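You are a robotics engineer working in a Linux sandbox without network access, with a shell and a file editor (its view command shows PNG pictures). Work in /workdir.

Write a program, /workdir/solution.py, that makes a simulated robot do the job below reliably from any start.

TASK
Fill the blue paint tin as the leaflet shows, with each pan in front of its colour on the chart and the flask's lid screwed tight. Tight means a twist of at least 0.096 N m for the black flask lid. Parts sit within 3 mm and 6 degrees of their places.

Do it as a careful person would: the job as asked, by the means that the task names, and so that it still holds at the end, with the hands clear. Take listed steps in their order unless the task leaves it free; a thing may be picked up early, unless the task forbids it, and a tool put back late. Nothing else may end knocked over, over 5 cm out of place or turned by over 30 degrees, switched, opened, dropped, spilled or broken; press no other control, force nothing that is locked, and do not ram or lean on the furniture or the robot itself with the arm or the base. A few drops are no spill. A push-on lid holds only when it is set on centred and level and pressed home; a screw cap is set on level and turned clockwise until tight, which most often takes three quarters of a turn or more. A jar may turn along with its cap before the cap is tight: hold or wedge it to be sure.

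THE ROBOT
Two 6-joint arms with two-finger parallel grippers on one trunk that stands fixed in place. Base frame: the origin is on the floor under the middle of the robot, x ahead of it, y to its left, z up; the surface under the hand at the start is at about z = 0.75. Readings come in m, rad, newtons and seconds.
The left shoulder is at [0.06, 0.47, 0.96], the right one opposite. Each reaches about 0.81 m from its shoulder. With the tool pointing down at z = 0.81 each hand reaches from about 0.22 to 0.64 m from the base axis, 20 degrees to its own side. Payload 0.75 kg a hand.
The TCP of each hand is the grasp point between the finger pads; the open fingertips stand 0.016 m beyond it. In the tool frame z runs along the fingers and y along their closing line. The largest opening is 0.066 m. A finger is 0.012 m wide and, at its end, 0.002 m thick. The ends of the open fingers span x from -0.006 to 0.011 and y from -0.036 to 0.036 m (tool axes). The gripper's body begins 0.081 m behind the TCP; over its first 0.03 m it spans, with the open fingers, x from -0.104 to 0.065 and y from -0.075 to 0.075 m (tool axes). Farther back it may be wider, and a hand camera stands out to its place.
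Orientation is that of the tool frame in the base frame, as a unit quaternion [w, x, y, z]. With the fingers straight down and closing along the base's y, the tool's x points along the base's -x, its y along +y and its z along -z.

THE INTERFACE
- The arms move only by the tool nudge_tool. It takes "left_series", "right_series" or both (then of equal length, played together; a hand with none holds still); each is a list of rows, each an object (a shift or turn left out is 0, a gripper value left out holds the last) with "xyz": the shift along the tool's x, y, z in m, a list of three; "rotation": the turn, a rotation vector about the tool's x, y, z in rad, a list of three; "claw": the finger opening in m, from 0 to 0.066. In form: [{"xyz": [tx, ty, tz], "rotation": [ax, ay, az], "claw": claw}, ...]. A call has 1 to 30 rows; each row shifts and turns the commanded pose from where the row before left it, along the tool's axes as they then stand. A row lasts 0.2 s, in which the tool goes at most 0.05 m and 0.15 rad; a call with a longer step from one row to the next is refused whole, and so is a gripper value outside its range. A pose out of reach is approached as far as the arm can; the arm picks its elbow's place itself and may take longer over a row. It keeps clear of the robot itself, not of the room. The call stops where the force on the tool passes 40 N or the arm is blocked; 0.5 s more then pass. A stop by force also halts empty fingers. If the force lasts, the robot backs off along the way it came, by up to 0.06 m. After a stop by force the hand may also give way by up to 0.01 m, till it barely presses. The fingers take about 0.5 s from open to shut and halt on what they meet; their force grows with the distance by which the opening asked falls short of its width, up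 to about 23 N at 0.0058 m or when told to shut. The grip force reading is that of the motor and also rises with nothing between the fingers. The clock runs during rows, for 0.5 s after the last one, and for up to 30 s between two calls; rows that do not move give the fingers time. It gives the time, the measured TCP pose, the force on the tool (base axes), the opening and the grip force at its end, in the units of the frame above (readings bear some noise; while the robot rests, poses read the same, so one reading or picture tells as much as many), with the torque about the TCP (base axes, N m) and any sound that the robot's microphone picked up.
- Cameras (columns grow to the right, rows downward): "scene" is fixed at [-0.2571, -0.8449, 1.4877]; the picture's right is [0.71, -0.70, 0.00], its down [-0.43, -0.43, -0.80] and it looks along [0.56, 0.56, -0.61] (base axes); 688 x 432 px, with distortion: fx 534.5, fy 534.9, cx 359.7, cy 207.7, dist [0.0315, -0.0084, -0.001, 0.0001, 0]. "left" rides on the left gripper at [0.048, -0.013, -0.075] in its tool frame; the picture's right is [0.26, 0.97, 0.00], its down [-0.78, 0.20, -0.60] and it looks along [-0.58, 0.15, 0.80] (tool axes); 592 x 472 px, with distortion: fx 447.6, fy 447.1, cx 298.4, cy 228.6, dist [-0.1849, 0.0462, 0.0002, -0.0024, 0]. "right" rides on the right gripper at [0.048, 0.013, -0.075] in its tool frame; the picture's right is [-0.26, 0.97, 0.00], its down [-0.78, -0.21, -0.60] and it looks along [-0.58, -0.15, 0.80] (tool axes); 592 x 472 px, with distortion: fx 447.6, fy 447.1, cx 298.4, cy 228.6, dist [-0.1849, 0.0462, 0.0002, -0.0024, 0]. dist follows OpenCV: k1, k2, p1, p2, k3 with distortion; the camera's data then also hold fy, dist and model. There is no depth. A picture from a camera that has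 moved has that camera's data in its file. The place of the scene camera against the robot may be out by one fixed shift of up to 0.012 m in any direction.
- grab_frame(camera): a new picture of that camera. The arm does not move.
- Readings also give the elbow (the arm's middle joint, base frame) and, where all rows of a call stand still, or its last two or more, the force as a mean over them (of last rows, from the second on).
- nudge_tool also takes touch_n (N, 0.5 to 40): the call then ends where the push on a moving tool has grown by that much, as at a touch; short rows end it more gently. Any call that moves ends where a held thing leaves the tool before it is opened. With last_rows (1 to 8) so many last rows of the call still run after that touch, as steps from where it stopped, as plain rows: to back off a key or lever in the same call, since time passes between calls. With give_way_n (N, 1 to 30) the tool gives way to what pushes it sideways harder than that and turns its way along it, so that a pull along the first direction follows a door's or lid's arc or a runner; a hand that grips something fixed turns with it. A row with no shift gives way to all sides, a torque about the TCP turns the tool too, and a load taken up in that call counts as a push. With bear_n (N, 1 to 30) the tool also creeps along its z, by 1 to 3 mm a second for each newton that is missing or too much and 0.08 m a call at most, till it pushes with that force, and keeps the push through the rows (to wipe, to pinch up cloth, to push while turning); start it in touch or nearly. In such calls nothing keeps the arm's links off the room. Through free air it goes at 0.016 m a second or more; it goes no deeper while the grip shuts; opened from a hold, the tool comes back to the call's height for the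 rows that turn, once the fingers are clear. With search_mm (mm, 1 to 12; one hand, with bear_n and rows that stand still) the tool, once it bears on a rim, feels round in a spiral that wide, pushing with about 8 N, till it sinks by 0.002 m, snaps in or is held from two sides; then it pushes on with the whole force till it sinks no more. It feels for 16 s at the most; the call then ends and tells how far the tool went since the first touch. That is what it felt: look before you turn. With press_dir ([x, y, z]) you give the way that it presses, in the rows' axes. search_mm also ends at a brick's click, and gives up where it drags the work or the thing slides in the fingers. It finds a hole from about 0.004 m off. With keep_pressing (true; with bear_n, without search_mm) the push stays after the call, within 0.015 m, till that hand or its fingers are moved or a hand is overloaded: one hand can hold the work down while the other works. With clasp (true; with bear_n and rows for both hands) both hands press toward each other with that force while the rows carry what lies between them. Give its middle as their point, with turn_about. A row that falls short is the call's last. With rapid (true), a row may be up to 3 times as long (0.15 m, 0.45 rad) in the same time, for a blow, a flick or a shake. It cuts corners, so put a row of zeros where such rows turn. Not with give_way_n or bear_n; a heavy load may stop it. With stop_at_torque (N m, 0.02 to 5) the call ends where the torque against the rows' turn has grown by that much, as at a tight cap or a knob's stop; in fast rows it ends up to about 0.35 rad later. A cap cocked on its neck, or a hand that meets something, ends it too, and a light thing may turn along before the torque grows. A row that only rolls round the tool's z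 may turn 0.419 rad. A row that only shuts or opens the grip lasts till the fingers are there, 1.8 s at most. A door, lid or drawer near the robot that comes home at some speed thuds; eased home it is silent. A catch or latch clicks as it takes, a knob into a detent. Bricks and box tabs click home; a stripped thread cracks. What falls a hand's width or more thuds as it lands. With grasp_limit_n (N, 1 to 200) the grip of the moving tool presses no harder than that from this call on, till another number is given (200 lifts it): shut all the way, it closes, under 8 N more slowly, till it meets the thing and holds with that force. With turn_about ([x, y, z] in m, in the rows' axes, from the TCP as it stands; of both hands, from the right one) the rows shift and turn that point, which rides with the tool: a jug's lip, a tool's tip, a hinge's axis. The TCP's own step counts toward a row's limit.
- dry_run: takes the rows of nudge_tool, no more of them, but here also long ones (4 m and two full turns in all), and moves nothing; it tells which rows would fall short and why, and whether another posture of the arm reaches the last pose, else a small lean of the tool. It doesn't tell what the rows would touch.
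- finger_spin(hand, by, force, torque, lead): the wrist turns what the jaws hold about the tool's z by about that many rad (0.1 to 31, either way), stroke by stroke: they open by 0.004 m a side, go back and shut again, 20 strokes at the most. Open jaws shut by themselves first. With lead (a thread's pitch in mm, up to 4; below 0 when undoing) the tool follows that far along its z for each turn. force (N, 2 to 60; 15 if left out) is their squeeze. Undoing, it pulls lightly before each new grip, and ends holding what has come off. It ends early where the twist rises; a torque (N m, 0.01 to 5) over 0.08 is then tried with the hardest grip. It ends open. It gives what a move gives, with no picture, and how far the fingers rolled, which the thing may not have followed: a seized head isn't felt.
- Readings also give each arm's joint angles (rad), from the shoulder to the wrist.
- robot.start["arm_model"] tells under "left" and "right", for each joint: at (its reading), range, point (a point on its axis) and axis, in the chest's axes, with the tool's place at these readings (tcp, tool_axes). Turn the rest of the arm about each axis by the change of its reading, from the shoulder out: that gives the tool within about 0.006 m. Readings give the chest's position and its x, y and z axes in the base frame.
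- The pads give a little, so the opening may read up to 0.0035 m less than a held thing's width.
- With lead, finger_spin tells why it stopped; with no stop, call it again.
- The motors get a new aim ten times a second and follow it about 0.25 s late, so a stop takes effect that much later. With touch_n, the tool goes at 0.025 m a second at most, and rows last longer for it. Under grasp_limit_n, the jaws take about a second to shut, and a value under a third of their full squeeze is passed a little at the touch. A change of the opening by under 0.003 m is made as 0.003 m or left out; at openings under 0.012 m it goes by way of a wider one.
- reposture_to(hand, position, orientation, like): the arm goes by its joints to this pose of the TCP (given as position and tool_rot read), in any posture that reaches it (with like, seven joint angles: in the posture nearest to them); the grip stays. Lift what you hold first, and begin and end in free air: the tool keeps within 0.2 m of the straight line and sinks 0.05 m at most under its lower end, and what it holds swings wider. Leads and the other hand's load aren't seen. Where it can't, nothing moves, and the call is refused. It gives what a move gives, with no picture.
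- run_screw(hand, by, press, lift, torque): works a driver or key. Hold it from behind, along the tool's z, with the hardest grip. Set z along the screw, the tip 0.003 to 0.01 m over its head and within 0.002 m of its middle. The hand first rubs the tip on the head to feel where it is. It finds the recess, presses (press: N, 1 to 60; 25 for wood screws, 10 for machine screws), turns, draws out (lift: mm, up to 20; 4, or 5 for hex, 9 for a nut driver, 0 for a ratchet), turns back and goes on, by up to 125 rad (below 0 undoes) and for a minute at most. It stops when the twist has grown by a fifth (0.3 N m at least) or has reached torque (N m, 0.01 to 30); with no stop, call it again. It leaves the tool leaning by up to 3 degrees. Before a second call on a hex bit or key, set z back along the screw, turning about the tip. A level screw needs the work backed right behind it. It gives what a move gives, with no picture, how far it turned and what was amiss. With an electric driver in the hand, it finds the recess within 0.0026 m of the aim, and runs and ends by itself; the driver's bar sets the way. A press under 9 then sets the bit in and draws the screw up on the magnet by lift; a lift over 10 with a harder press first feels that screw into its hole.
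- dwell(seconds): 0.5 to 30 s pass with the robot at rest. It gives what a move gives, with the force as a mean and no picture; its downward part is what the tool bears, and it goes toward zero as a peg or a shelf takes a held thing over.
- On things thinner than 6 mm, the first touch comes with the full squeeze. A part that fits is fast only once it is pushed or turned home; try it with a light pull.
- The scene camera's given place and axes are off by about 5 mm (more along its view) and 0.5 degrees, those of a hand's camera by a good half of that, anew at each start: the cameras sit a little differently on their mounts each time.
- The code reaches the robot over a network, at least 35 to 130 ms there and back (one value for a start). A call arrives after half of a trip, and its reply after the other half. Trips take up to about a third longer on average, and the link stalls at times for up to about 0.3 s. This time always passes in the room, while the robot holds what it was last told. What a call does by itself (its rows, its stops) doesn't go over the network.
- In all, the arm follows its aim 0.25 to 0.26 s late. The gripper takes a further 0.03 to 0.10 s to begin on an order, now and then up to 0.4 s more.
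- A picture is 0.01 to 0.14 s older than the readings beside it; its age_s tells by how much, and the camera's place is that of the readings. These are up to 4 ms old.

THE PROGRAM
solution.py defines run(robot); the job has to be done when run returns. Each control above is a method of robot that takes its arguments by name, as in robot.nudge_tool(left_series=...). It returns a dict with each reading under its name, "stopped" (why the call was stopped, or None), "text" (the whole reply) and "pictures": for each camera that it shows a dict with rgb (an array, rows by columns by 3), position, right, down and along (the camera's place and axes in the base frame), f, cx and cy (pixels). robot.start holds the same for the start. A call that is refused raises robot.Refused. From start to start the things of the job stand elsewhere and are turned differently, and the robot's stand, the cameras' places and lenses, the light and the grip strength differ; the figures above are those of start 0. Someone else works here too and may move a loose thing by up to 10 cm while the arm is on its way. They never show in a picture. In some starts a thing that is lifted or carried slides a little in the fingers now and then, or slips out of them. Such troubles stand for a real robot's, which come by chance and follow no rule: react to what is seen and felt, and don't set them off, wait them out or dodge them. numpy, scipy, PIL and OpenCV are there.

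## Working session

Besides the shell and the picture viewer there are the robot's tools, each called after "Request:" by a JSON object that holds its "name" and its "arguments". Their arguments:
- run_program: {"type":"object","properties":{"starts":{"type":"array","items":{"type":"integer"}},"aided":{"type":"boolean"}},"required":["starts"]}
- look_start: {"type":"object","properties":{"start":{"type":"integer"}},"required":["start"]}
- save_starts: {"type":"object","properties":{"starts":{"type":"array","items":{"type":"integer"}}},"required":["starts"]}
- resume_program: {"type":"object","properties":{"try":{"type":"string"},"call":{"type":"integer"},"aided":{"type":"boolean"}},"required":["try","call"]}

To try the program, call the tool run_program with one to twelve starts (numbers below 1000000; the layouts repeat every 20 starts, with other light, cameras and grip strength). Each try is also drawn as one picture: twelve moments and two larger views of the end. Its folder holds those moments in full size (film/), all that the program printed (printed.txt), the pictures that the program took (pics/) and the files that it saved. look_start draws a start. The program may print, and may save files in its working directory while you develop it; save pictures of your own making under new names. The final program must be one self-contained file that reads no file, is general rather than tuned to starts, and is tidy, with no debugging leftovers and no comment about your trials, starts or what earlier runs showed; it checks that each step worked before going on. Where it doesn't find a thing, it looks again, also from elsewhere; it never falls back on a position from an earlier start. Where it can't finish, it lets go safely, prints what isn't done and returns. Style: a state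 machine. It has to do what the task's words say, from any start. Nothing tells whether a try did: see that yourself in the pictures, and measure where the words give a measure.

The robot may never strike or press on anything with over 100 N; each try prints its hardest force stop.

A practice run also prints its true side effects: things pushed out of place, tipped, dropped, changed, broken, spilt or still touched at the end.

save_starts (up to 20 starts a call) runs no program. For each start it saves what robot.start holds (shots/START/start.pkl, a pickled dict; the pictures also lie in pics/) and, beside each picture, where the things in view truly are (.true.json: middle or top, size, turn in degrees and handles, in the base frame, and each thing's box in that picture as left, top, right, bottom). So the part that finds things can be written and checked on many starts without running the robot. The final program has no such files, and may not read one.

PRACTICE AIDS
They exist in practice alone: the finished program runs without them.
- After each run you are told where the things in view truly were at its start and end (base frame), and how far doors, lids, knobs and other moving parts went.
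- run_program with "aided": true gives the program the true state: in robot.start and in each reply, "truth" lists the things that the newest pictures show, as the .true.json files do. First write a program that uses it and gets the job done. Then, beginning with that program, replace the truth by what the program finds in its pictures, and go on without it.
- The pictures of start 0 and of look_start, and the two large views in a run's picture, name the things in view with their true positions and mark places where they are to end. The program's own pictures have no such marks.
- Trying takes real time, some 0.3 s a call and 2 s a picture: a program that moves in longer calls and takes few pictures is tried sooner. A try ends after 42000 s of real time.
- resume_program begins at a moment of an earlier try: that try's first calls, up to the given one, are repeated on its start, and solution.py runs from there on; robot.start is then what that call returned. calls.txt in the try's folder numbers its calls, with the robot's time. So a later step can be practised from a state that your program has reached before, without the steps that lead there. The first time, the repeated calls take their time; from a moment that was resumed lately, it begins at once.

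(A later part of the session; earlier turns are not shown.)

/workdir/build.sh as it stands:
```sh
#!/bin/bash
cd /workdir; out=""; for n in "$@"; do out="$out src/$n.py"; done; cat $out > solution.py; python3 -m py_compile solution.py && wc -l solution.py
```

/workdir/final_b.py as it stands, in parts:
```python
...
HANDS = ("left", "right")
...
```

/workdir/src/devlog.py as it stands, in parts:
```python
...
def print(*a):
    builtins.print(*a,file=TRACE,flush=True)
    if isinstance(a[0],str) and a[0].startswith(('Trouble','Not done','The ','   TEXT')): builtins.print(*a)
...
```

View /tmp/s41.png

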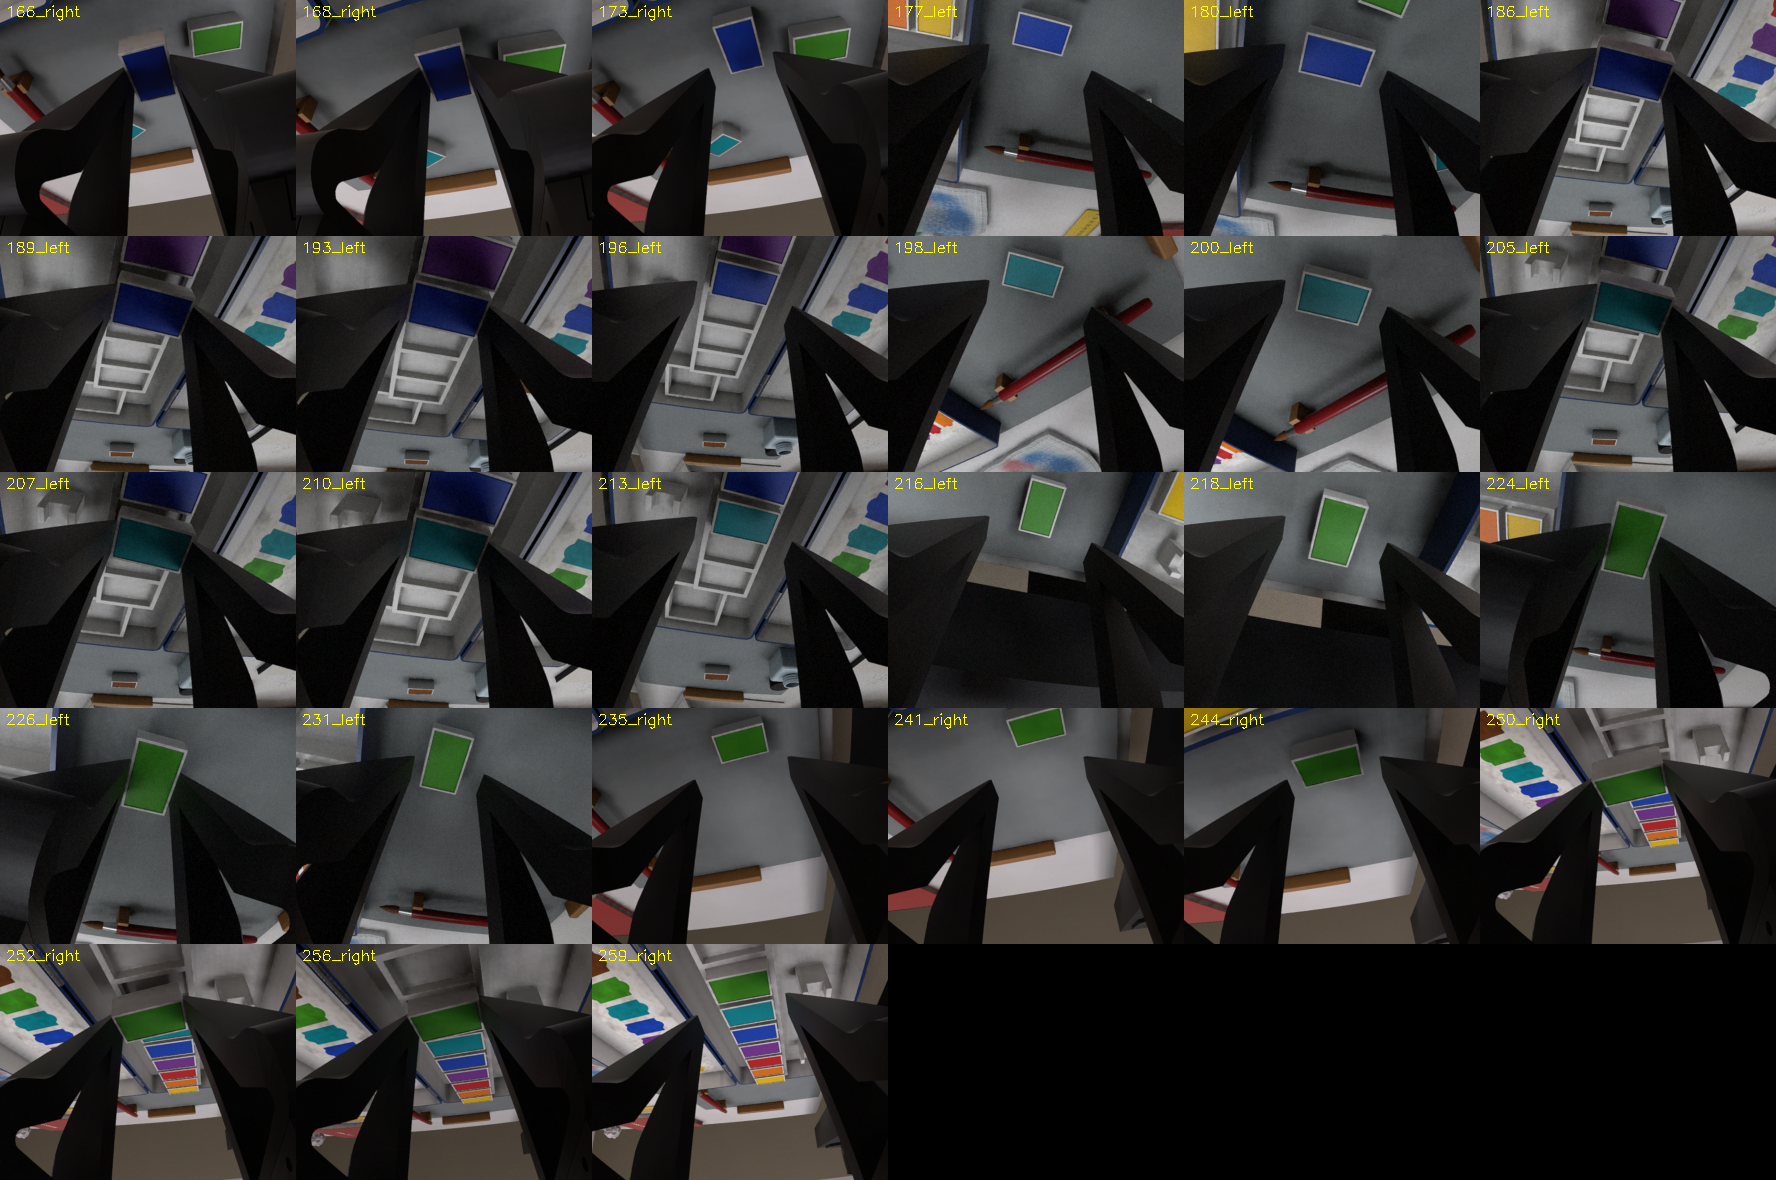

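Request:
{"name": "run_program", "arguments": {"starts": [48,49,50,51,52,53,54,55,56,57,58,59]}}

```text
start 48: the program ran to its end; ended at 706 s after 404 calls; force stops 0; side effects: none; picture: runs/033_start48/film.png
truly, at the start (base frame, m): yellow paint pan middle [0.233, -0.175, 0.762], turned -85.0 degrees; orange paint pan middle [0.299, 0.206, 0.762], turned 120.0 degrees; red paint pan middle [0.31, -0.106, 0.762], turned -86.0 degrees; purple paint pan middle [0.233, 0.275, 0.762], turned -90.0 degrees; blue paint pan middle [0.233, -0.115, 0.762], turned -94.0 degrees; teal paint pan middle [0.293, 0.275, 0.762], turned -82.0 degrees; green paint pan middle [0.233, 0.215, 0.762], turned -92.0 degrees; brown paint pan middle [0.293, -0.175, 0.762], turned -84.0 degrees; red travel brush middle [0.367, 0.258, 0.77], turned -34.0 degrees; square water flask middle [0.367, -0.125, 0.774], turned -90.0 degrees; black flask lid middle [0.381, -0.183, 0.763], turned -62.0 degrees; paint tin lid middle [0.356, 0.05, 0.762], turned to 180.0 degrees (shut 0.0, open 180.0); blue paint tin middle [0.252, 0.05, 0.769], turned -90.0 degrees; paint parts board middle [0.305, 0.05, 0.761], turned -90.0 degrees; paint rag middle [0.533, 0.122, 0.759], its own corners [[0.612, 0.178, 0.754], [0.626, 0.094, 0.753], [0.474, 0.027, 0.753], [0.449, 0.191, 0.754]], 80% lying open; eraser middle [0.5, -0.225, 0.756], turned -65.0 degrees
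truly, at the end (base frame, m): yellow paint pan middle [0.266, 0.151, 0.779], turned -89.0 degrees; orange paint pan middle [0.266, 0.128, 0.779], turned 90.0 degrees; red paint pan middle [0.266, 0.105, 0.779], turned -90.0 degrees; purple paint pan middle [0.266, 0.083, 0.779], turned 90.0 degrees; blue paint pan middle [0.266, 0.061, 0.779], turned 90.0 degrees; teal paint pan middle [0.267, 0.037, 0.779], turned -90.0 degrees; green paint pan middle [0.267, 0.015, 0.779], turned 90.0 degrees; brown paint pan middle [0.267, -0.007, 0.779], turned -90.0 degrees; red travel brush middle [0.226, 0.08, 0.78], turned -178.0 degrees; square water flask middle [0.252, -0.042, 0.778], turned -91.0 degrees; black flask lid middle [0.252, -0.042, 0.794], turned -93.0 degrees; paint tin leaflet middle [0.364, -0.519, 0.883], turned -96.0 degrees; eraser middle [0.5, -0.225, 0.756], turned -65.0 degrees
truly, parts that move: paint tin lid turns from 0 (shut) to 180 (open) degrees: 180 at the start, 180 to 180 on the way, 180 at the end
Trouble: the orange pan is not where it was

start 49: the program ran to its end; ended at 485 s after 299 calls; force stops 0; side effects: none; picture: runs/033_start49/film.png
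truly, at the start (base frame, m): yellow paint pan middle [0.283, -0.125, 0.762], turned -85.0 degrees; orange paint pan middle [0.353, 0.27, 0.762], turned -32.0 degrees; red paint pan middle [0.343, -0.065, 0.762], turned -87.0 degrees; purple paint pan middle [0.283, 0.325, 0.762], turned -90.0 degrees; blue paint pan middle [0.283, -0.065, 0.762], turned -94.0 degrees; teal paint pan middle [0.343, 0.325, 0.762], turned -82.0 degrees; green paint pan middle [0.283, 0.265, 0.762], turned -92.0 degrees; brown paint pan middle [0.352, -0.144, 0.762], turned -150.0 degrees; red travel brush middle [0.417, 0.308, 0.77], turned -33.0 degrees; square water flask middle [0.417, -0.075, 0.774], turned -90.0 degrees; black flask lid middle [0.417, -0.145, 0.763], turned -90.0 degrees; blue paint tin middle [0.302, 0.1, 0.769], turned -90.0 degrees; paint tin lid middle [0.406, 0.1, 0.762], turned to 180.0 degrees (shut 0.0, open 180.0); paint parts board middle [0.355, 0.1, 0.761], turned -90.0 degrees; eraser middle [0.55, -0.175, 0.756], turned -65.0 degrees; watercolour block middle [0.59, -0.015, 0.754], turned -90.0 degrees
truly, at the end (base frame, m): yellow paint pan middle [0.317, 0.201, 0.779], turned -90.0 degrees; orange paint pan middle [0.317, 0.179, 0.779], turned -89.0 degrees; red paint pan middle [0.317, 0.156, 0.779], turned -90.0 degrees; purple paint pan middle [0.317, 0.134, 0.779], turned -90.0 degrees; blue paint pan middle [0.316, 0.111, 0.779], turned -90.0 degrees; teal paint pan middle [0.317, 0.088, 0.779], turned -90.0 degrees; green paint pan middle [0.317, 0.066, 0.779], turned -90.0 degrees; brown paint pan middle [0.317, 0.043, 0.779], turned -89.0 degrees; red travel brush middle [0.277, 0.132, 0.78], turned -179.0 degrees; square water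 flask middle [0.302, 0.008, 0.778], turned -1.0 degrees; black flask lid middle [0.302, 0.008, 0.794], turned -121.0 degrees; paint tin leaflet middle [0.395, -0.456, 0.883], turned -81.0 degrees
truly, parts that move: paint tin lid turns from 0 (shut) to 180 (open) degrees: 180 at the start, 180 to 180 on the way, 180 at the end

start 50: the program ran to its end; ended at 557 s after 313 calls; force stops 0; side effects: none; picture: runs/033_start50/film.png
truly, at the start (base frame, m): yellow paint pan middle [0.333, -0.225, 0.762], turned -85.0 degrees; orange paint pan middle [0.393, 0.165, 0.762], turned -97.0 degrees; red paint pan middle [0.393, -0.165, 0.762], turned -87.0 degrees; purple paint pan middle [0.317, 0.242, 0.762], turned 149.0 degrees; blue paint pan middle [0.319, -0.154, 0.762], turned -167.0 degrees; teal paint pan middle [0.393, 0.225, 0.762], turned -82.0 degrees; green paint pan middle [0.333, 0.165, 0.762], turned -92.0 degrees; brown paint pan middle [0.38, -0.221, 0.762], turned -68.0 degrees; red travel brush middle [0.467, 0.208, 0.77], turned -31.0 degrees; square water flask middle [0.453, -0.177, 0.774], turned 28.0 degrees; black flask lid middle [0.467, -0.245, 0.763], turned -90.0 degrees; blue paint tin middle [0.352, 0.0, 0.769], turned -90.0 degrees; paint parts board middle [0.405, 0.0, 0.761], turned -90.0 degrees; paint tin lid middle [0.456, 0.0, 0.762], turned to 180.0 degrees (shut 0.0, open 180.0); eraser middle [0.6, -0.275, 0.756], turned -65.0 degrees
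truly, at the end (base frame, m): yellow paint pan middle [0.366, 0.101, 0.779], turned 90.0 degrees; orange paint pan middle [0.366, 0.079, 0.779], turned 91.0 degrees; red paint pan middle [0.367, 0.056, 0.779], turned -90.0 degrees; purple paint pan middle [0.366, 0.034, 0.779], turned 90.0 degrees; blue paint pan middle [0.366, 0.011, 0.779], turned -90.0 degrees; teal paint pan middle [0.367, -0.012, 0.779], turned -90.0 degrees; green paint pan middle [0.367, -0.034, 0.779], turned -90.0 degrees; brown paint pan middle [0.367, -0.057, 0.779], turned -90.0 degrees; red travel brush middle [0.326, 0.03, 0.78], turned -179.0 degrees; square water flask middle [0.352, -0.092, 0.778], turned 179.0 degrees; black flask lid middle [0.352, -0.092, 0.794], turned -121.0 degrees; paint tin leaflet middle [0.466, -0.564, 0.883], turned -92.0 degrees
truly, parts that move: paint tin lid turns from 0 (shut) to 180 (open) degrees: 180 at the start, 180 to 180 on the way, 180 at the end

start 51: the program ran to its end; ended at 625 s after 379 calls; force stops 0; side effects: none; picture: runs/033_start51/film.png
truly, at the start (base frame, m): yellow paint pan middle [0.233, -0.075, 0.762], turned -85.0 degrees; orange paint pan middle [0.293, 0.315, 0.762], turned -97.0 degrees; red paint pan middle [0.293, -0.015, 0.762], turned -87.0 degrees; purple paint pan middle [0.233, 0.375, 0.762], turned -90.0 degrees; blue paint pan middle [0.233, -0.015, 0.762], turned -94.0 degrees; teal paint pan middle [0.293, 0.375, 0.762], turned -82.0 degrees; green paint pan middle [0.233, 0.315, 0.762], turned -92.0 degrees; brown paint pan middle [0.275, -0.061, 0.762], turned 164.0 degrees; red travel brush middle [0.367, 0.358, 0.77], turned -32.0 degrees; square water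 flask middle [0.367, -0.025, 0.774], turned -90.0 degrees; black flask lid middle [0.364, -0.082, 0.763], turned -104.0 degrees; eraser middle [0.5, -0.125, 0.756], turned -65.0 degrees; paint tin lid middle [0.356, 0.15, 0.762], turned to 180.0 degrees (shut 0.0, open 180.0); paint parts board middle [0.305, 0.15, 0.761], turned -90.0 degrees; blue paint tin middle [0.252, 0.15, 0.769], turned -90.0 degrees; watercolour block middle [0.54, 0.035, 0.754], turned -90.0 degrees
truly, at the end (base frame, m): yellow paint pan middle [0.265, 0.251, 0.779], turned -90.0 degrees; orange paint pan middle [0.266, 0.229, 0.779], turned 90.0 degrees; red paint pan middle [0.266, 0.207, 0.779], turned -90.0 degrees; purple paint pan middle [0.265, 0.184, 0.779], turned -90.0 degrees; blue paint pan middle [0.265, 0.161, 0.779], turned 90.0 degrees; teal paint pan middle [0.265, 0.139, 0.779], turned -90.0 degrees; green paint pan middle [0.265, 0.116, 0.779], turned -90.0 degrees; brown paint pan middle [0.265, 0.094, 0.779], turned 90.0 degrees; red travel brush middle [0.225, 0.182, 0.78], turned -177.0 degrees; square water flask middle [0.25, 0.059, 0.778], turned -1.0 degrees; black flask lid middle [0.25, 0.059, 0.794], turned -136.0 degrees; paint tin leaflet middle [0.344, -0.419, 0.883], turned -82.0 degrees; blue paint tin middle [0.25, 0.152, 0.769], turned -90.0 degrees; paint tin lid middle [0.354, 0.151, 0.762], turned to 180.0 degrees (shut 0.0, open 180.0); paint parts board middle [0.305, 0.15, 0.761], turned -90.0 degrees; creature sketch middle [0.584, -0.473, 0.835], its own corners [[0.501, -0.354, 0.797], [0.501, -0.592, 0.796], [0.667, -0.591, 0.874], [0.667, -0.354, 0.874]], 93% lying open
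truly, parts that move: paint tin lid turns from 0 (shut) to 180 (open) degrees: 180 at the start, 180 to 180 on the way, 180 at the end

start 52: the program ran to its end; ended at 550 s after 314 calls; force stops 0; side effects: none; picture: runs/033_start52/film.png
truly, at the start (base frame, m): yellow paint pan middle [0.333, -0.225, 0.762], turned -85.0 degrees; orange paint pan middle [0.393, 0.165, 0.762], turned -97.0 degrees; red paint pan middle [0.393, -0.165, 0.762], turned -87.0 degrees; purple paint pan middle [0.333, 0.225, 0.762], turned -90.0 degrees; blue paint pan middle [0.333, -0.165, 0.762], turned -94.0 degrees; teal paint pan middle [0.393, 0.225, 0.762], turned -82.0 degrees; green paint pan middle [0.333, 0.165, 0.762], turned -92.0 degrees; brown paint pan middle [0.393, -0.225, 0.762], turned -84.0 degrees; red travel brush middle [0.467, 0.208, 0.77], turned -33.0 degrees; square water flask middle [0.467, -0.175, 0.774], turned -90.0 degrees; black flask lid middle [0.467, -0.245, 0.763], turned -90.0 degrees; blue paint tin middle [0.352, 0.0, 0.769], turned -90.0 degrees; paint parts board middle [0.405, 0.0, 0.761], turned -90.0 degrees; paint tin lid middle [0.456, 0.0, 0.762], turned to 180.0 degrees (shut 0.0, open 180.0); eraser middle [0.6, -0.275, 0.756], turned -65.0 degrees; paint rag middle [0.633, 0.072, 0.759], its own corners [[0.712, 0.128, 0.754], [0.726, 0.044, 0.753], [0.574, -0.023, 0.753], [0.549, 0.141, 0.754]], 80% lying open
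truly, at the end (base frame, m): yellow paint pan middle [0.367, 0.101, 0.779], turned 90.0 degrees; orange paint pan middle [0.367, 0.078, 0.779], turned 90.0 degrees; red paint pan middle [0.366, 0.056, 0.779], turned -90.0 degrees; purple paint pan middle [0.367, 0.034, 0.779], turned -90.0 degrees; blue paint pan middle [0.367, 0.011, 0.779], turned -90.0 degrees; teal paint pan middle [0.367, -0.012, 0.779], turned -90.0 degrees; green paint pan middle [0.367, -0.034, 0.779], turned -90.0 degrees; brown paint pan middle [0.367, -0.057, 0.779], turned -90.0 degrees; red travel brush middle [0.327, 0.03, 0.78], turned -179.0 degrees; square water flask middle [0.352, -0.092, 0.778], turned -91.0 degrees; black flask lid middle [0.352, -0.092, 0.794], turned -121.0 degrees; paint tin leaflet middle [0.4, -0.575, 0.883], turned -92.0 degrees
truly, parts that move: paint tin lid turns from 0 (shut) to 180 (open) degrees: 180 at the start, 180 to 180 on the way, 180 at the end
Trouble: the red pan is not where it was

start 53: the program ran to its end; ended at 546 s after 324 calls; force stops 0; side effects: none; picture: runs/033_start53/film.png
truly, at the start (base frame, m): yellow paint pan middle [0.283, -0.175, 0.762], turned -85.0 degrees; orange paint pan middle [0.343, 0.215, 0.762], turned -97.0 degrees; red paint pan middle [0.343, -0.115, 0.762], turned -87.0 degrees; purple paint pan middle [0.283, 0.275, 0.762], turned -90.0 degrees; blue paint pan middle [0.283, -0.115, 0.762], turned -94.0 degrees; teal paint pan middle [0.361, 0.293, 0.762], turned -126.0 degrees; green paint pan middle [0.283, 0.215, 0.762], turned -92.0 degrees; brown paint pan middle [0.343, -0.175, 0.762], turned -84.0 degrees; red travel brush middle [0.417, 0.258, 0.77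], turned -33.0 degrees; square water flask middle [0.417, -0.125, 0.774], turned -90.0 degrees; black flask lid middle [0.417, -0.195, 0.763], turned -90.0 degrees; blue paint tin middle [0.302, 0.05, 0.769], turned -90.0 degrees; paint parts board middle [0.355, 0.05, 0.761], turned -90.0 degrees; paint tin lid middle [0.406, 0.05, 0.762], turned to 180.0 degrees (shut 0.0, open 180.0); paint rag middle [0.583, 0.122, 0.759], its own corners [[0.662, 0.178, 0.754], [0.676, 0.094, 0.753], [0.524, 0.027, 0.753], [0.499, 0.191, 0.754]], 80% lying open; eraser middle [0.55, -0.225, 0.756], turned -65.0 degrees
truly, at the end (base frame, m): yellow paint pan middle [0.317, 0.151, 0.779], turned 90.0 degrees; orange paint pan middle [0.317, 0.128, 0.779], turned 90.0 degrees; red paint pan middle [0.317, 0.106, 0.779], turned -90.0 degrees; purple paint pan middle [0.317, 0.083, 0.779], turned -90.0 degrees; blue paint pan middle [0.317, 0.06, 0.779], turned -90.0 degrees; teal paint pan middle [0.317, 0.038, 0.779], turned -89.0 degrees; green paint pan middle [0.317, 0.015, 0.779], turned -90.0 degrees; brown paint pan middle [0.317, -0.008, 0.779], turned -90.0 degrees; red travel brush middle [0.277, 0.082, 0.78], turned -179.0 degrees; square water flask middle [0.302, -0.042, 0.778], turned -91.0 degrees; black flask lid middle [0.302, -0.042, 0.794], turned -121.0 degrees; paint tin leaflet middle [0.409, -0.529, 0.883], turned -86.0 degrees
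truly, parts that move: paint tin lid turns from 0 (shut) to 180 (open) degrees: 180 at the start, 180 to 180 on the way, 180 at the end

start 54: the program ran to its end; ended at 670 s after 382 calls; force stops 0; side effects: none; picture: runs/033_start54/film.png
truly, at the start (base frame, m): yellow paint pan middle [0.233, -0.125, 0.762], turned -85.0 degrees; orange paint pan middle [0.293, 0.265, 0.762], turned -97.0 degrees; red paint pan middle [0.281, -0.076, 0.762], turned -49.0 degrees; purple paint pan middle [0.233, 0.325, 0.762], turned -90.0 degrees; blue paint pan middle [0.233, -0.065, 0.762], turned -94.0 degrees; teal paint pan middle [0.293, 0.325, 0.762], turned -82.0 degrees; green paint pan middle [0.233, 0.265, 0.762], turned -92.0 degrees; brown paint pan middle [0.297, -0.132, 0.762], turned 166.0 degrees; red travel brush middle [0.367, 0.308, 0.77], turned -33.0 degrees; square water flask middle [0.367, -0.075, 0.774], turned -90.0 degrees; black flask lid middle [0.367, -0.127, 0.763], turned -21.0 degrees; blue paint tin middle [0.252, 0.1, 0.769], turned -90.0 degrees; paint tin lid middle [0.356, 0.1, 0.762], turned to 180.0 degrees (shut 0.0, open 180.0); paint parts board middle [0.305, 0.1, 0.761], turned -90.0 degrees; eraser middle [0.5, -0.175, 0.756], turned -65.0 degrees; paint rag middle [0.533, 0.172, 0.759], its own corners [[0.612, 0.228, 0.754], [0.626, 0.144, 0.753], [0.474, 0.077, 0.753], [0.449, 0.241, 0.754]], 80% lying open
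truly, at the end (base frame, m): yellow paint pan middle [0.267, 0.202, 0.779], turned -90.0 degrees; orange paint pan middle [0.267, 0.18, 0.779], turned 90.0 degrees; red paint pan middle [0.267, 0.157, 0.779], turned -90.0 degrees; purple paint pan middle [0.266, 0.135, 0.779], turned 90.0 degrees; blue paint pan middle [0.267, 0.112, 0.779], turned 90.0 degrees; teal paint pan middle [0.267, 0.089, 0.779], turned -90.0 degrees; green paint pan middle [0.267, 0.067, 0.779], turned 90.0 degrees; brown paint pan middle [0.267, 0.044, 0.779], turned 90.0 degrees; red travel brush middle [0.227, 0.132, 0.78], turned -179.0 degrees; square water flask middle [0.252, 0.009, 0.778], turned -1.0 degrees; black flask lid middle [0.252, 0.009, 0.794], turned -51.0 degrees; paint tin leaflet middle [0.379, -0.472, 0.883], turned -90.0 degrees; creature sketch middle [0.584, -0.523, 0.835], its own corners [[0.501, -0.404, 0.797], [0.501, -0.642, 0.796], [0.667, -0.642, 0.874], [0.667, -0.404, 0.874]], 93% lying open
truly, parts that move: paint tin lid turns from 0 (shut) to 180 (open) degrees: 180 at the start, 180 to 180 on the way, 180 at the end
Trouble: the brown pan is not where it was

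start 55: the program ran to its end; ended at 757 s after 465 calls; force stops 0; side effects: none; picture: runs/033_start55/film.png
truly, at the start (base frame, m): yellow paint pan middle [0.233, -0.125, 0.762], turned -85.0 degrees; orange paint pan middle [0.293, 0.265, 0.762], turned -97.0 degrees; red paint pan middle [0.299, -0.059, 0.762], turned 138.0 degrees; purple paint pan middle [0.233, 0.325, 0.762], turned -90.0 degrees; blue paint pan middle [0.246, -0.049, 0.762], turned 102.0 degrees; teal paint pan middle [0.293, 0.325, 0.762], turned -82.0 degrees; green paint pan middle [0.233, 0.265, 0.762], turned -92.0 degrees; brown paint pan middle [0.293, -0.125, 0.762], turned -84.0 degrees; red travel brush middle [0.367, 0.308, 0.77], turned -34.0 degrees; square water flask middle [0.367, -0.075, 0.774], turned -90.0 degrees; black flask lid middle [0.367, -0.145, 0.763], turned -90.0 degrees; paint tin lid middle [0.356, 0.1, 0.762], turned to 180.0 degrees (shut 0.0, open 180.0); paint parts board middle [0.305, 0.1, 0.761], turned -90.0 degrees; blue paint tin middle [0.252, 0.1, 0.769], turned -90.0 degrees; paint rag middle [0.533, 0.172, 0.759], its own corners [[0.612, 0.228, 0.754], [0.626, 0.144, 0.753], [0.474, 0.077, 0.753], [0.449, 0.241, 0.754]], 80% lying open; eraser middle [0.5, -0.175, 0.756], turned -65.0 degrees
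truly, at the end (base frame, m): yellow paint pan middle [0.266, 0.203, 0.779], turned 90.0 degrees; orange paint pan middle [0.266, 0.18, 0.779], turned 90.0 degrees; red paint pan middle [0.266, 0.158, 0.779], turned 90.0 degrees; purple paint pan middle [0.266, 0.135, 0.779], turned 90.0 degrees; blue paint pan middle [0.266, 0.112, 0.779], turned 91.0 degrees; teal paint pan middle [0.267, 0.09, 0.779], turned -90.0 degrees; green paint pan middle [0.267, 0.067, 0.779], turned -90.0 degrees; brown paint pan middle [0.266, 0.045, 0.779], turned -89.0 degrees; red travel brush middle [0.227, 0.131, 0.78], turned -179.0 degrees; square water flask middle [0.252, 0.01, 0.778], turned -91.0 degrees; black flask lid middle [0.252, 0.01, 0.794], turned -121.0 degrees; paint tin leaflet middle [0.332, -0.451, 0.883], turned -94.0 degrees
truly, parts that move: paint tin lid turns from 0 (shut) to 180 (open) degrees: 180 at the start, 180 to 180 on the way, 180 at the end
Trouble: the yellow pan does not go in
Trouble: the yellow pan does not go in
Trouble: the yellow pan does not go in

start 56: the program ran to its end; ended at 611 s after 341 calls; force stops 0; side effects: none; picture: runs/033_start56/film.png
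truly, at the start (base frame, m): yellow paint pan middle [0.233, -0.275, 0.762], turned -85.0 degrees; orange paint pan middle [0.293, 0.115, 0.762], turned -97.0 degrees; red paint pan middle [0.293, -0.215, 0.762], turned -87.0 degrees; purple paint pan middle [0.237, 0.182, 0.762], turned 90.0 degrees; blue paint pan middle [0.233, -0.215, 0.762], turned -94.0 degrees; teal paint pan middle [0.293, 0.175, 0.762], turned -82.0 degrees; green paint pan middle [0.233, 0.115, 0.762], turned -92.0 degrees; brown paint pan middle [0.293, -0.275, 0.762], turned -84.0 degrees; red travel brush middle [0.367, 0.158, 0.77], turned -33.0 degrees; square water flask middle [0.367, -0.225, 0.774], turned -90.0 degrees; black flask lid middle [0.367, -0.295, 0.763], turned -90.0 degrees; eraser middle [0.5, -0.325, 0.756], turned -65.0 degrees; blue paint tin middle [0.252, -0.05, 0.769], turned -90.0 degrees; paint tin lid middle [0.356, -0.05, 0.762], turned to 180.0 degrees (shut 0.0, open 180.0); paint parts board middle [0.305, -0.05, 0.761], turned -90.0 degrees; paint tin leaflet middle [0.332, -0.604, 0.883], turned -93.0 degrees
truly, at the end (base frame, m): yellow paint pan middle [0.267, 0.052, 0.779], turned 90.0 degrees; orange paint pan middle [0.267, 0.03, 0.779], turned 90.0 degrees; red paint pan middle [0.267, 0.007, 0.779], turned -90.0 degrees; purple paint pan middle [0.267, -0.015, 0.779], turned 90.0 degrees; blue paint pan middle [0.267, -0.038, 0.779], turned 91.0 degrees; teal paint pan middle [0.267, -0.061, 0.779], turned -90.0 degrees; green paint pan middle [0.267, -0.083, 0.779], turned 90.0 degrees; brown paint pan middle [0.268, -0.105, 0.779], turned -90.0 degrees; red travel brush middle [0.227, -0.019, 0.78], turned -179.0 degrees; square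 water flask middle [0.252, -0.14, 0.778], turned -1.0 degrees; black flask lid middle [0.252, -0.14, 0.794], turned -121.0 degrees; paint tin leaflet middle [0.332, -0.604, 0.883], turned -93.0 degrees; eraser middle [0.5, -0.325, 0.756], turned -65.0 degrees
truly, parts that move: paint tin lid turns from 0 (shut) to 180 (open) degrees: 180 at the start, 180 to 180 on the way, 180 at the end

start 57: the program ran to its end; ended at 746 s after 442 calls; force stops 0; side effects: none; picture: runs/033_start57/film.png
truly, at the start (base frame, m): yellow paint pan middle [0.333, -0.225, 0.762], turned -85.0 degrees; orange paint pan middle [0.393, 0.165, 0.762], turned -97.0 degrees; red paint pan middle [0.378, -0.181, 0.762], turned -31.0 degrees; purple paint pan middle [0.333, 0.225, 0.762], turned -90.0 degrees; blue paint pan middle [0.333, -0.165, 0.762], turned -94.0 degrees; teal paint pan middle [0.393, 0.225, 0.762], turned -82.0 degrees; green paint pan middle [0.317, 0.164, 0.762], turned -161.0 degrees; brown paint pan middle [0.393, -0.225, 0.762], turned -84.0 degrees; red travel brush middle [0.467, 0.208, 0.77], turned -32.0 degrees; square water flask middle [0.467, -0.175, 0.774], turned -90.0 degrees; black flask lid middle [0.467, -0.245, 0.763], turned -90.0 degrees; blue paint tin middle [0.352, 0.0, 0.769], turned -90.0 degrees; paint parts board middle [0.405, 0.0, 0.761], turned -90.0 degrees; paint tin lid middle [0.456, 0.0, 0.762], turned to 180.0 degrees (shut 0.0, open 180.0); eraser middle [0.6, -0.275, 0.756], turned -65.0 degrees; paint rag middle [0.633, 0.072, 0.759], its own corners [[0.712, 0.128, 0.754], [0.726, 0.044, 0.753], [0.574, -0.023, 0.753], [0.549, 0.141, 0.754]], 80% lying open
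truly, at the end (base frame, m): yellow paint pan middle [0.364, 0.103, 0.779], turned 90.0 degrees; orange paint pan middle [0.364, 0.081, 0.779], turned -90.0 degrees; red paint pan middle [0.364, 0.058, 0.779], turned 90.0 degrees; purple paint pan middle [0.365, 0.035, 0.779], turned -90.0 degrees; blue paint pan middle [0.365, 0.012, 0.779], turned -90.0 degrees; teal paint pan middle [0.365, -0.01, 0.779], turned -90.0 degrees; green paint pan middle [0.365, -0.033, 0.779], turned 90.0 degrees; brown paint pan middle [0.365, -0.056, 0.779], turned -90.0 degrees; red travel brush middle [0.325, 0.033, 0.78], turned -178.0 degrees; square water flask middle [0.35, -0.09, 0.778], turned 0.0 degrees; black flask lid middle [0.35, -0.09, 0.794], turned -121.0 degrees; paint tin leaflet middle [0.464, -0.561, 0.883], turned -92.0 degrees
truly, parts that move: paint tin lid turns from 0 (shut) to 180 (open) degrees: 180 at the start, 180 to 180 on the way, 180 at the end
Trouble: the red pan is not where it was
Trouble: the red pan does not go in
Trouble: the red pan does not go in

start 58: the program ran to its end; ended at 531 s after 313 calls; force stops 0; side effects: none; picture: runs/033_start58/film.png
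truly, at the start (base frame, m): yellow paint pan middle [0.333, -0.075, 0.762], turned -85.0 degrees; orange paint pan middle [0.411, 0.298, 0.762], turned -105.0 degrees; red paint pan middle [0.393, -0.015, 0.762], turned -87.0 degrees; purple paint pan middle [0.333, 0.375, 0.762], turned -90.0 degrees; blue paint pan middle [0.333, -0.015, 0.762], turned -94.0 degrees; teal paint pan middle [0.406, 0.392, 0.762], turned 13.0 degrees; green paint pan middle [0.333, 0.315, 0.762], turned -92.0 degrees; brown paint pan middle [0.393, -0.075, 0.762], turned -84.0 degrees; red travel brush middle [0.467, 0.358, 0.77], turned -34.0 degrees; square water flask middle [0.468, -0.044, 0.774], turned -148.0 degrees; black flask lid middle [0.47, -0.113, 0.763], turned 6.0 degrees; blue paint tin middle [0.352, 0.15, 0.769], turned -90.0 degrees; paint parts board middle [0.405, 0.15, 0.761], turned -90.0 degrees; paint tin lid middle [0.456, 0.15, 0.762], turned to 180.0 degrees (shut 0.0, open 180.0); eraser middle [0.6, -0.125, 0.756], turned -65.0 degrees; watercolour block middle [0.64, 0.035, 0.754], turned -90.0 degrees
truly, at the end (base frame, m): yellow paint pan middle [0.367, 0.251, 0.779], turned -90.0 degrees; orange paint pan middle [0.367, 0.229, 0.779], turned 90.0 degrees; red paint pan middle [0.367, 0.207, 0.779], turned -90.0 degrees; purple paint pan middle [0.367, 0.184, 0.779], turned -90.0 degrees; blue paint pan middle [0.367, 0.161, 0.779], turned -90.0 degrees; teal paint pan middle [0.367, 0.139, 0.779], turned 90.0 degrees; green paint pan middle [0.367, 0.116, 0.779], turned 90.0 degrees; brown paint pan middle [0.367, 0.093, 0.779], turned 90.0 degrees; red travel brush middle [0.327, 0.181, 0.78], turned -179.0 degrees; square water flask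 middle [0.351, 0.059, 0.778], turned -91.0 degrees; black flask lid middle [0.351, 0.059, 0.794], turned 95.0 degrees; paint tin leaflet middle [0.424, -0.438, 0.883], turned -93.0 degrees; blue paint tin middle [0.351, 0.151, 0.769], turned -90.0 degrees
truly, parts that move: paint tin lid turns from 0 (shut) to 180 (open) degrees: 180 at the start, 180 to 180 on the way, 180 at the end
Trouble: the red pan is not where it was

start 59: the program ran to its end; ended at 637 s after 371 calls; force stops 0; side effects: none; picture: runs/033_start59/film.png
truly, at the start (base frame, m): yellow paint pan middle [0.233, -0.275, 0.762], turned -85.0 degrees; orange paint pan middle [0.293, 0.115, 0.762], turned -97.0 degrees; red paint pan middle [0.293, -0.215, 0.762], turned -87.0 degrees; purple paint pan middle [0.233, 0.175, 0.762], turned -90.0 degrees; blue paint pan middle [0.233, -0.215, 0.762], turned -94.0 degrees; teal paint pan middle [0.293, 0.175, 0.762], turned -82.0 degrees; green paint pan middle [0.233, 0.115, 0.762], turned -92.0 degrees; red travel brush middle [0.367, 0.158, 0.77], turned -32.0 degrees; square water flask middle [0.365, -0.242, 0.774], turned -118.0 degrees; black flask lid middle [0.364, -0.31, 0.763], turned 137.0 degrees; paint tin lid middle [0.356, -0.05, 0.762], turned to 180.0 degrees (shut 0.0, open 180.0); paint parts board middle [0.305, -0.05, 0.761], turned -90.0 degrees; blue paint tin middle [0.252, -0.05, 0.769], turned -90.0 degrees; paint rag middle [0.533, 0.022, 0.759], its own corners [[0.612, 0.078, 0.754], [0.626, -0.006, 0.753], [0.474, -0.073, 0.753], [0.449, 0.091, 0.754]], 80% lying open; eraser middle [0.5, -0.325, 0.756], turned -65.0 degrees; paint tin leaflet middle [0.301, -0.608, 0.883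], turned -89.0 degrees
truly, at the end (base frame, m): yellow paint pan middle [0.267, 0.053, 0.779], turned 90.0 degrees; orange paint pan middle [0.267, 0.03, 0.779], turned -90.0 degrees; red paint pan middle [0.267, 0.007, 0.779], turned -90.0 degrees; purple paint pan middle [0.267, -0.015, 0.779], turned 90.0 degrees; blue paint pan middle [0.267, -0.038, 0.779], turned 90.0 degrees; teal paint pan middle [0.267, -0.06, 0.779], turned -90.0 degrees; green paint pan middle [0.267, -0.083, 0.779], turned 89.0 degrees; brown paint pan middle [0.267, -0.105, 0.779], turned -90.0 degrees; red travel brush middle [0.226, -0.016, 0.78], turned -179.0 degrees; square water flask middle [0.251, -0.14, 0.778], turned -1.0 degrees; black flask lid middle [0.251, -0.14, 0.794], turned 109.0 degrees; paint tin leaflet middle [0.301, -0.608, 0.883], turned -89.0 degrees; eraser middle [0.5, -0.325, 0.756], turned -65.0 degrees
truly, parts that move: paint tin lid turns from 0 (shut) to 180 (open) degrees: 180 at the start, 180 to 180 on the way, 180 at the end
Trouble: the flask lid is not where it was
```

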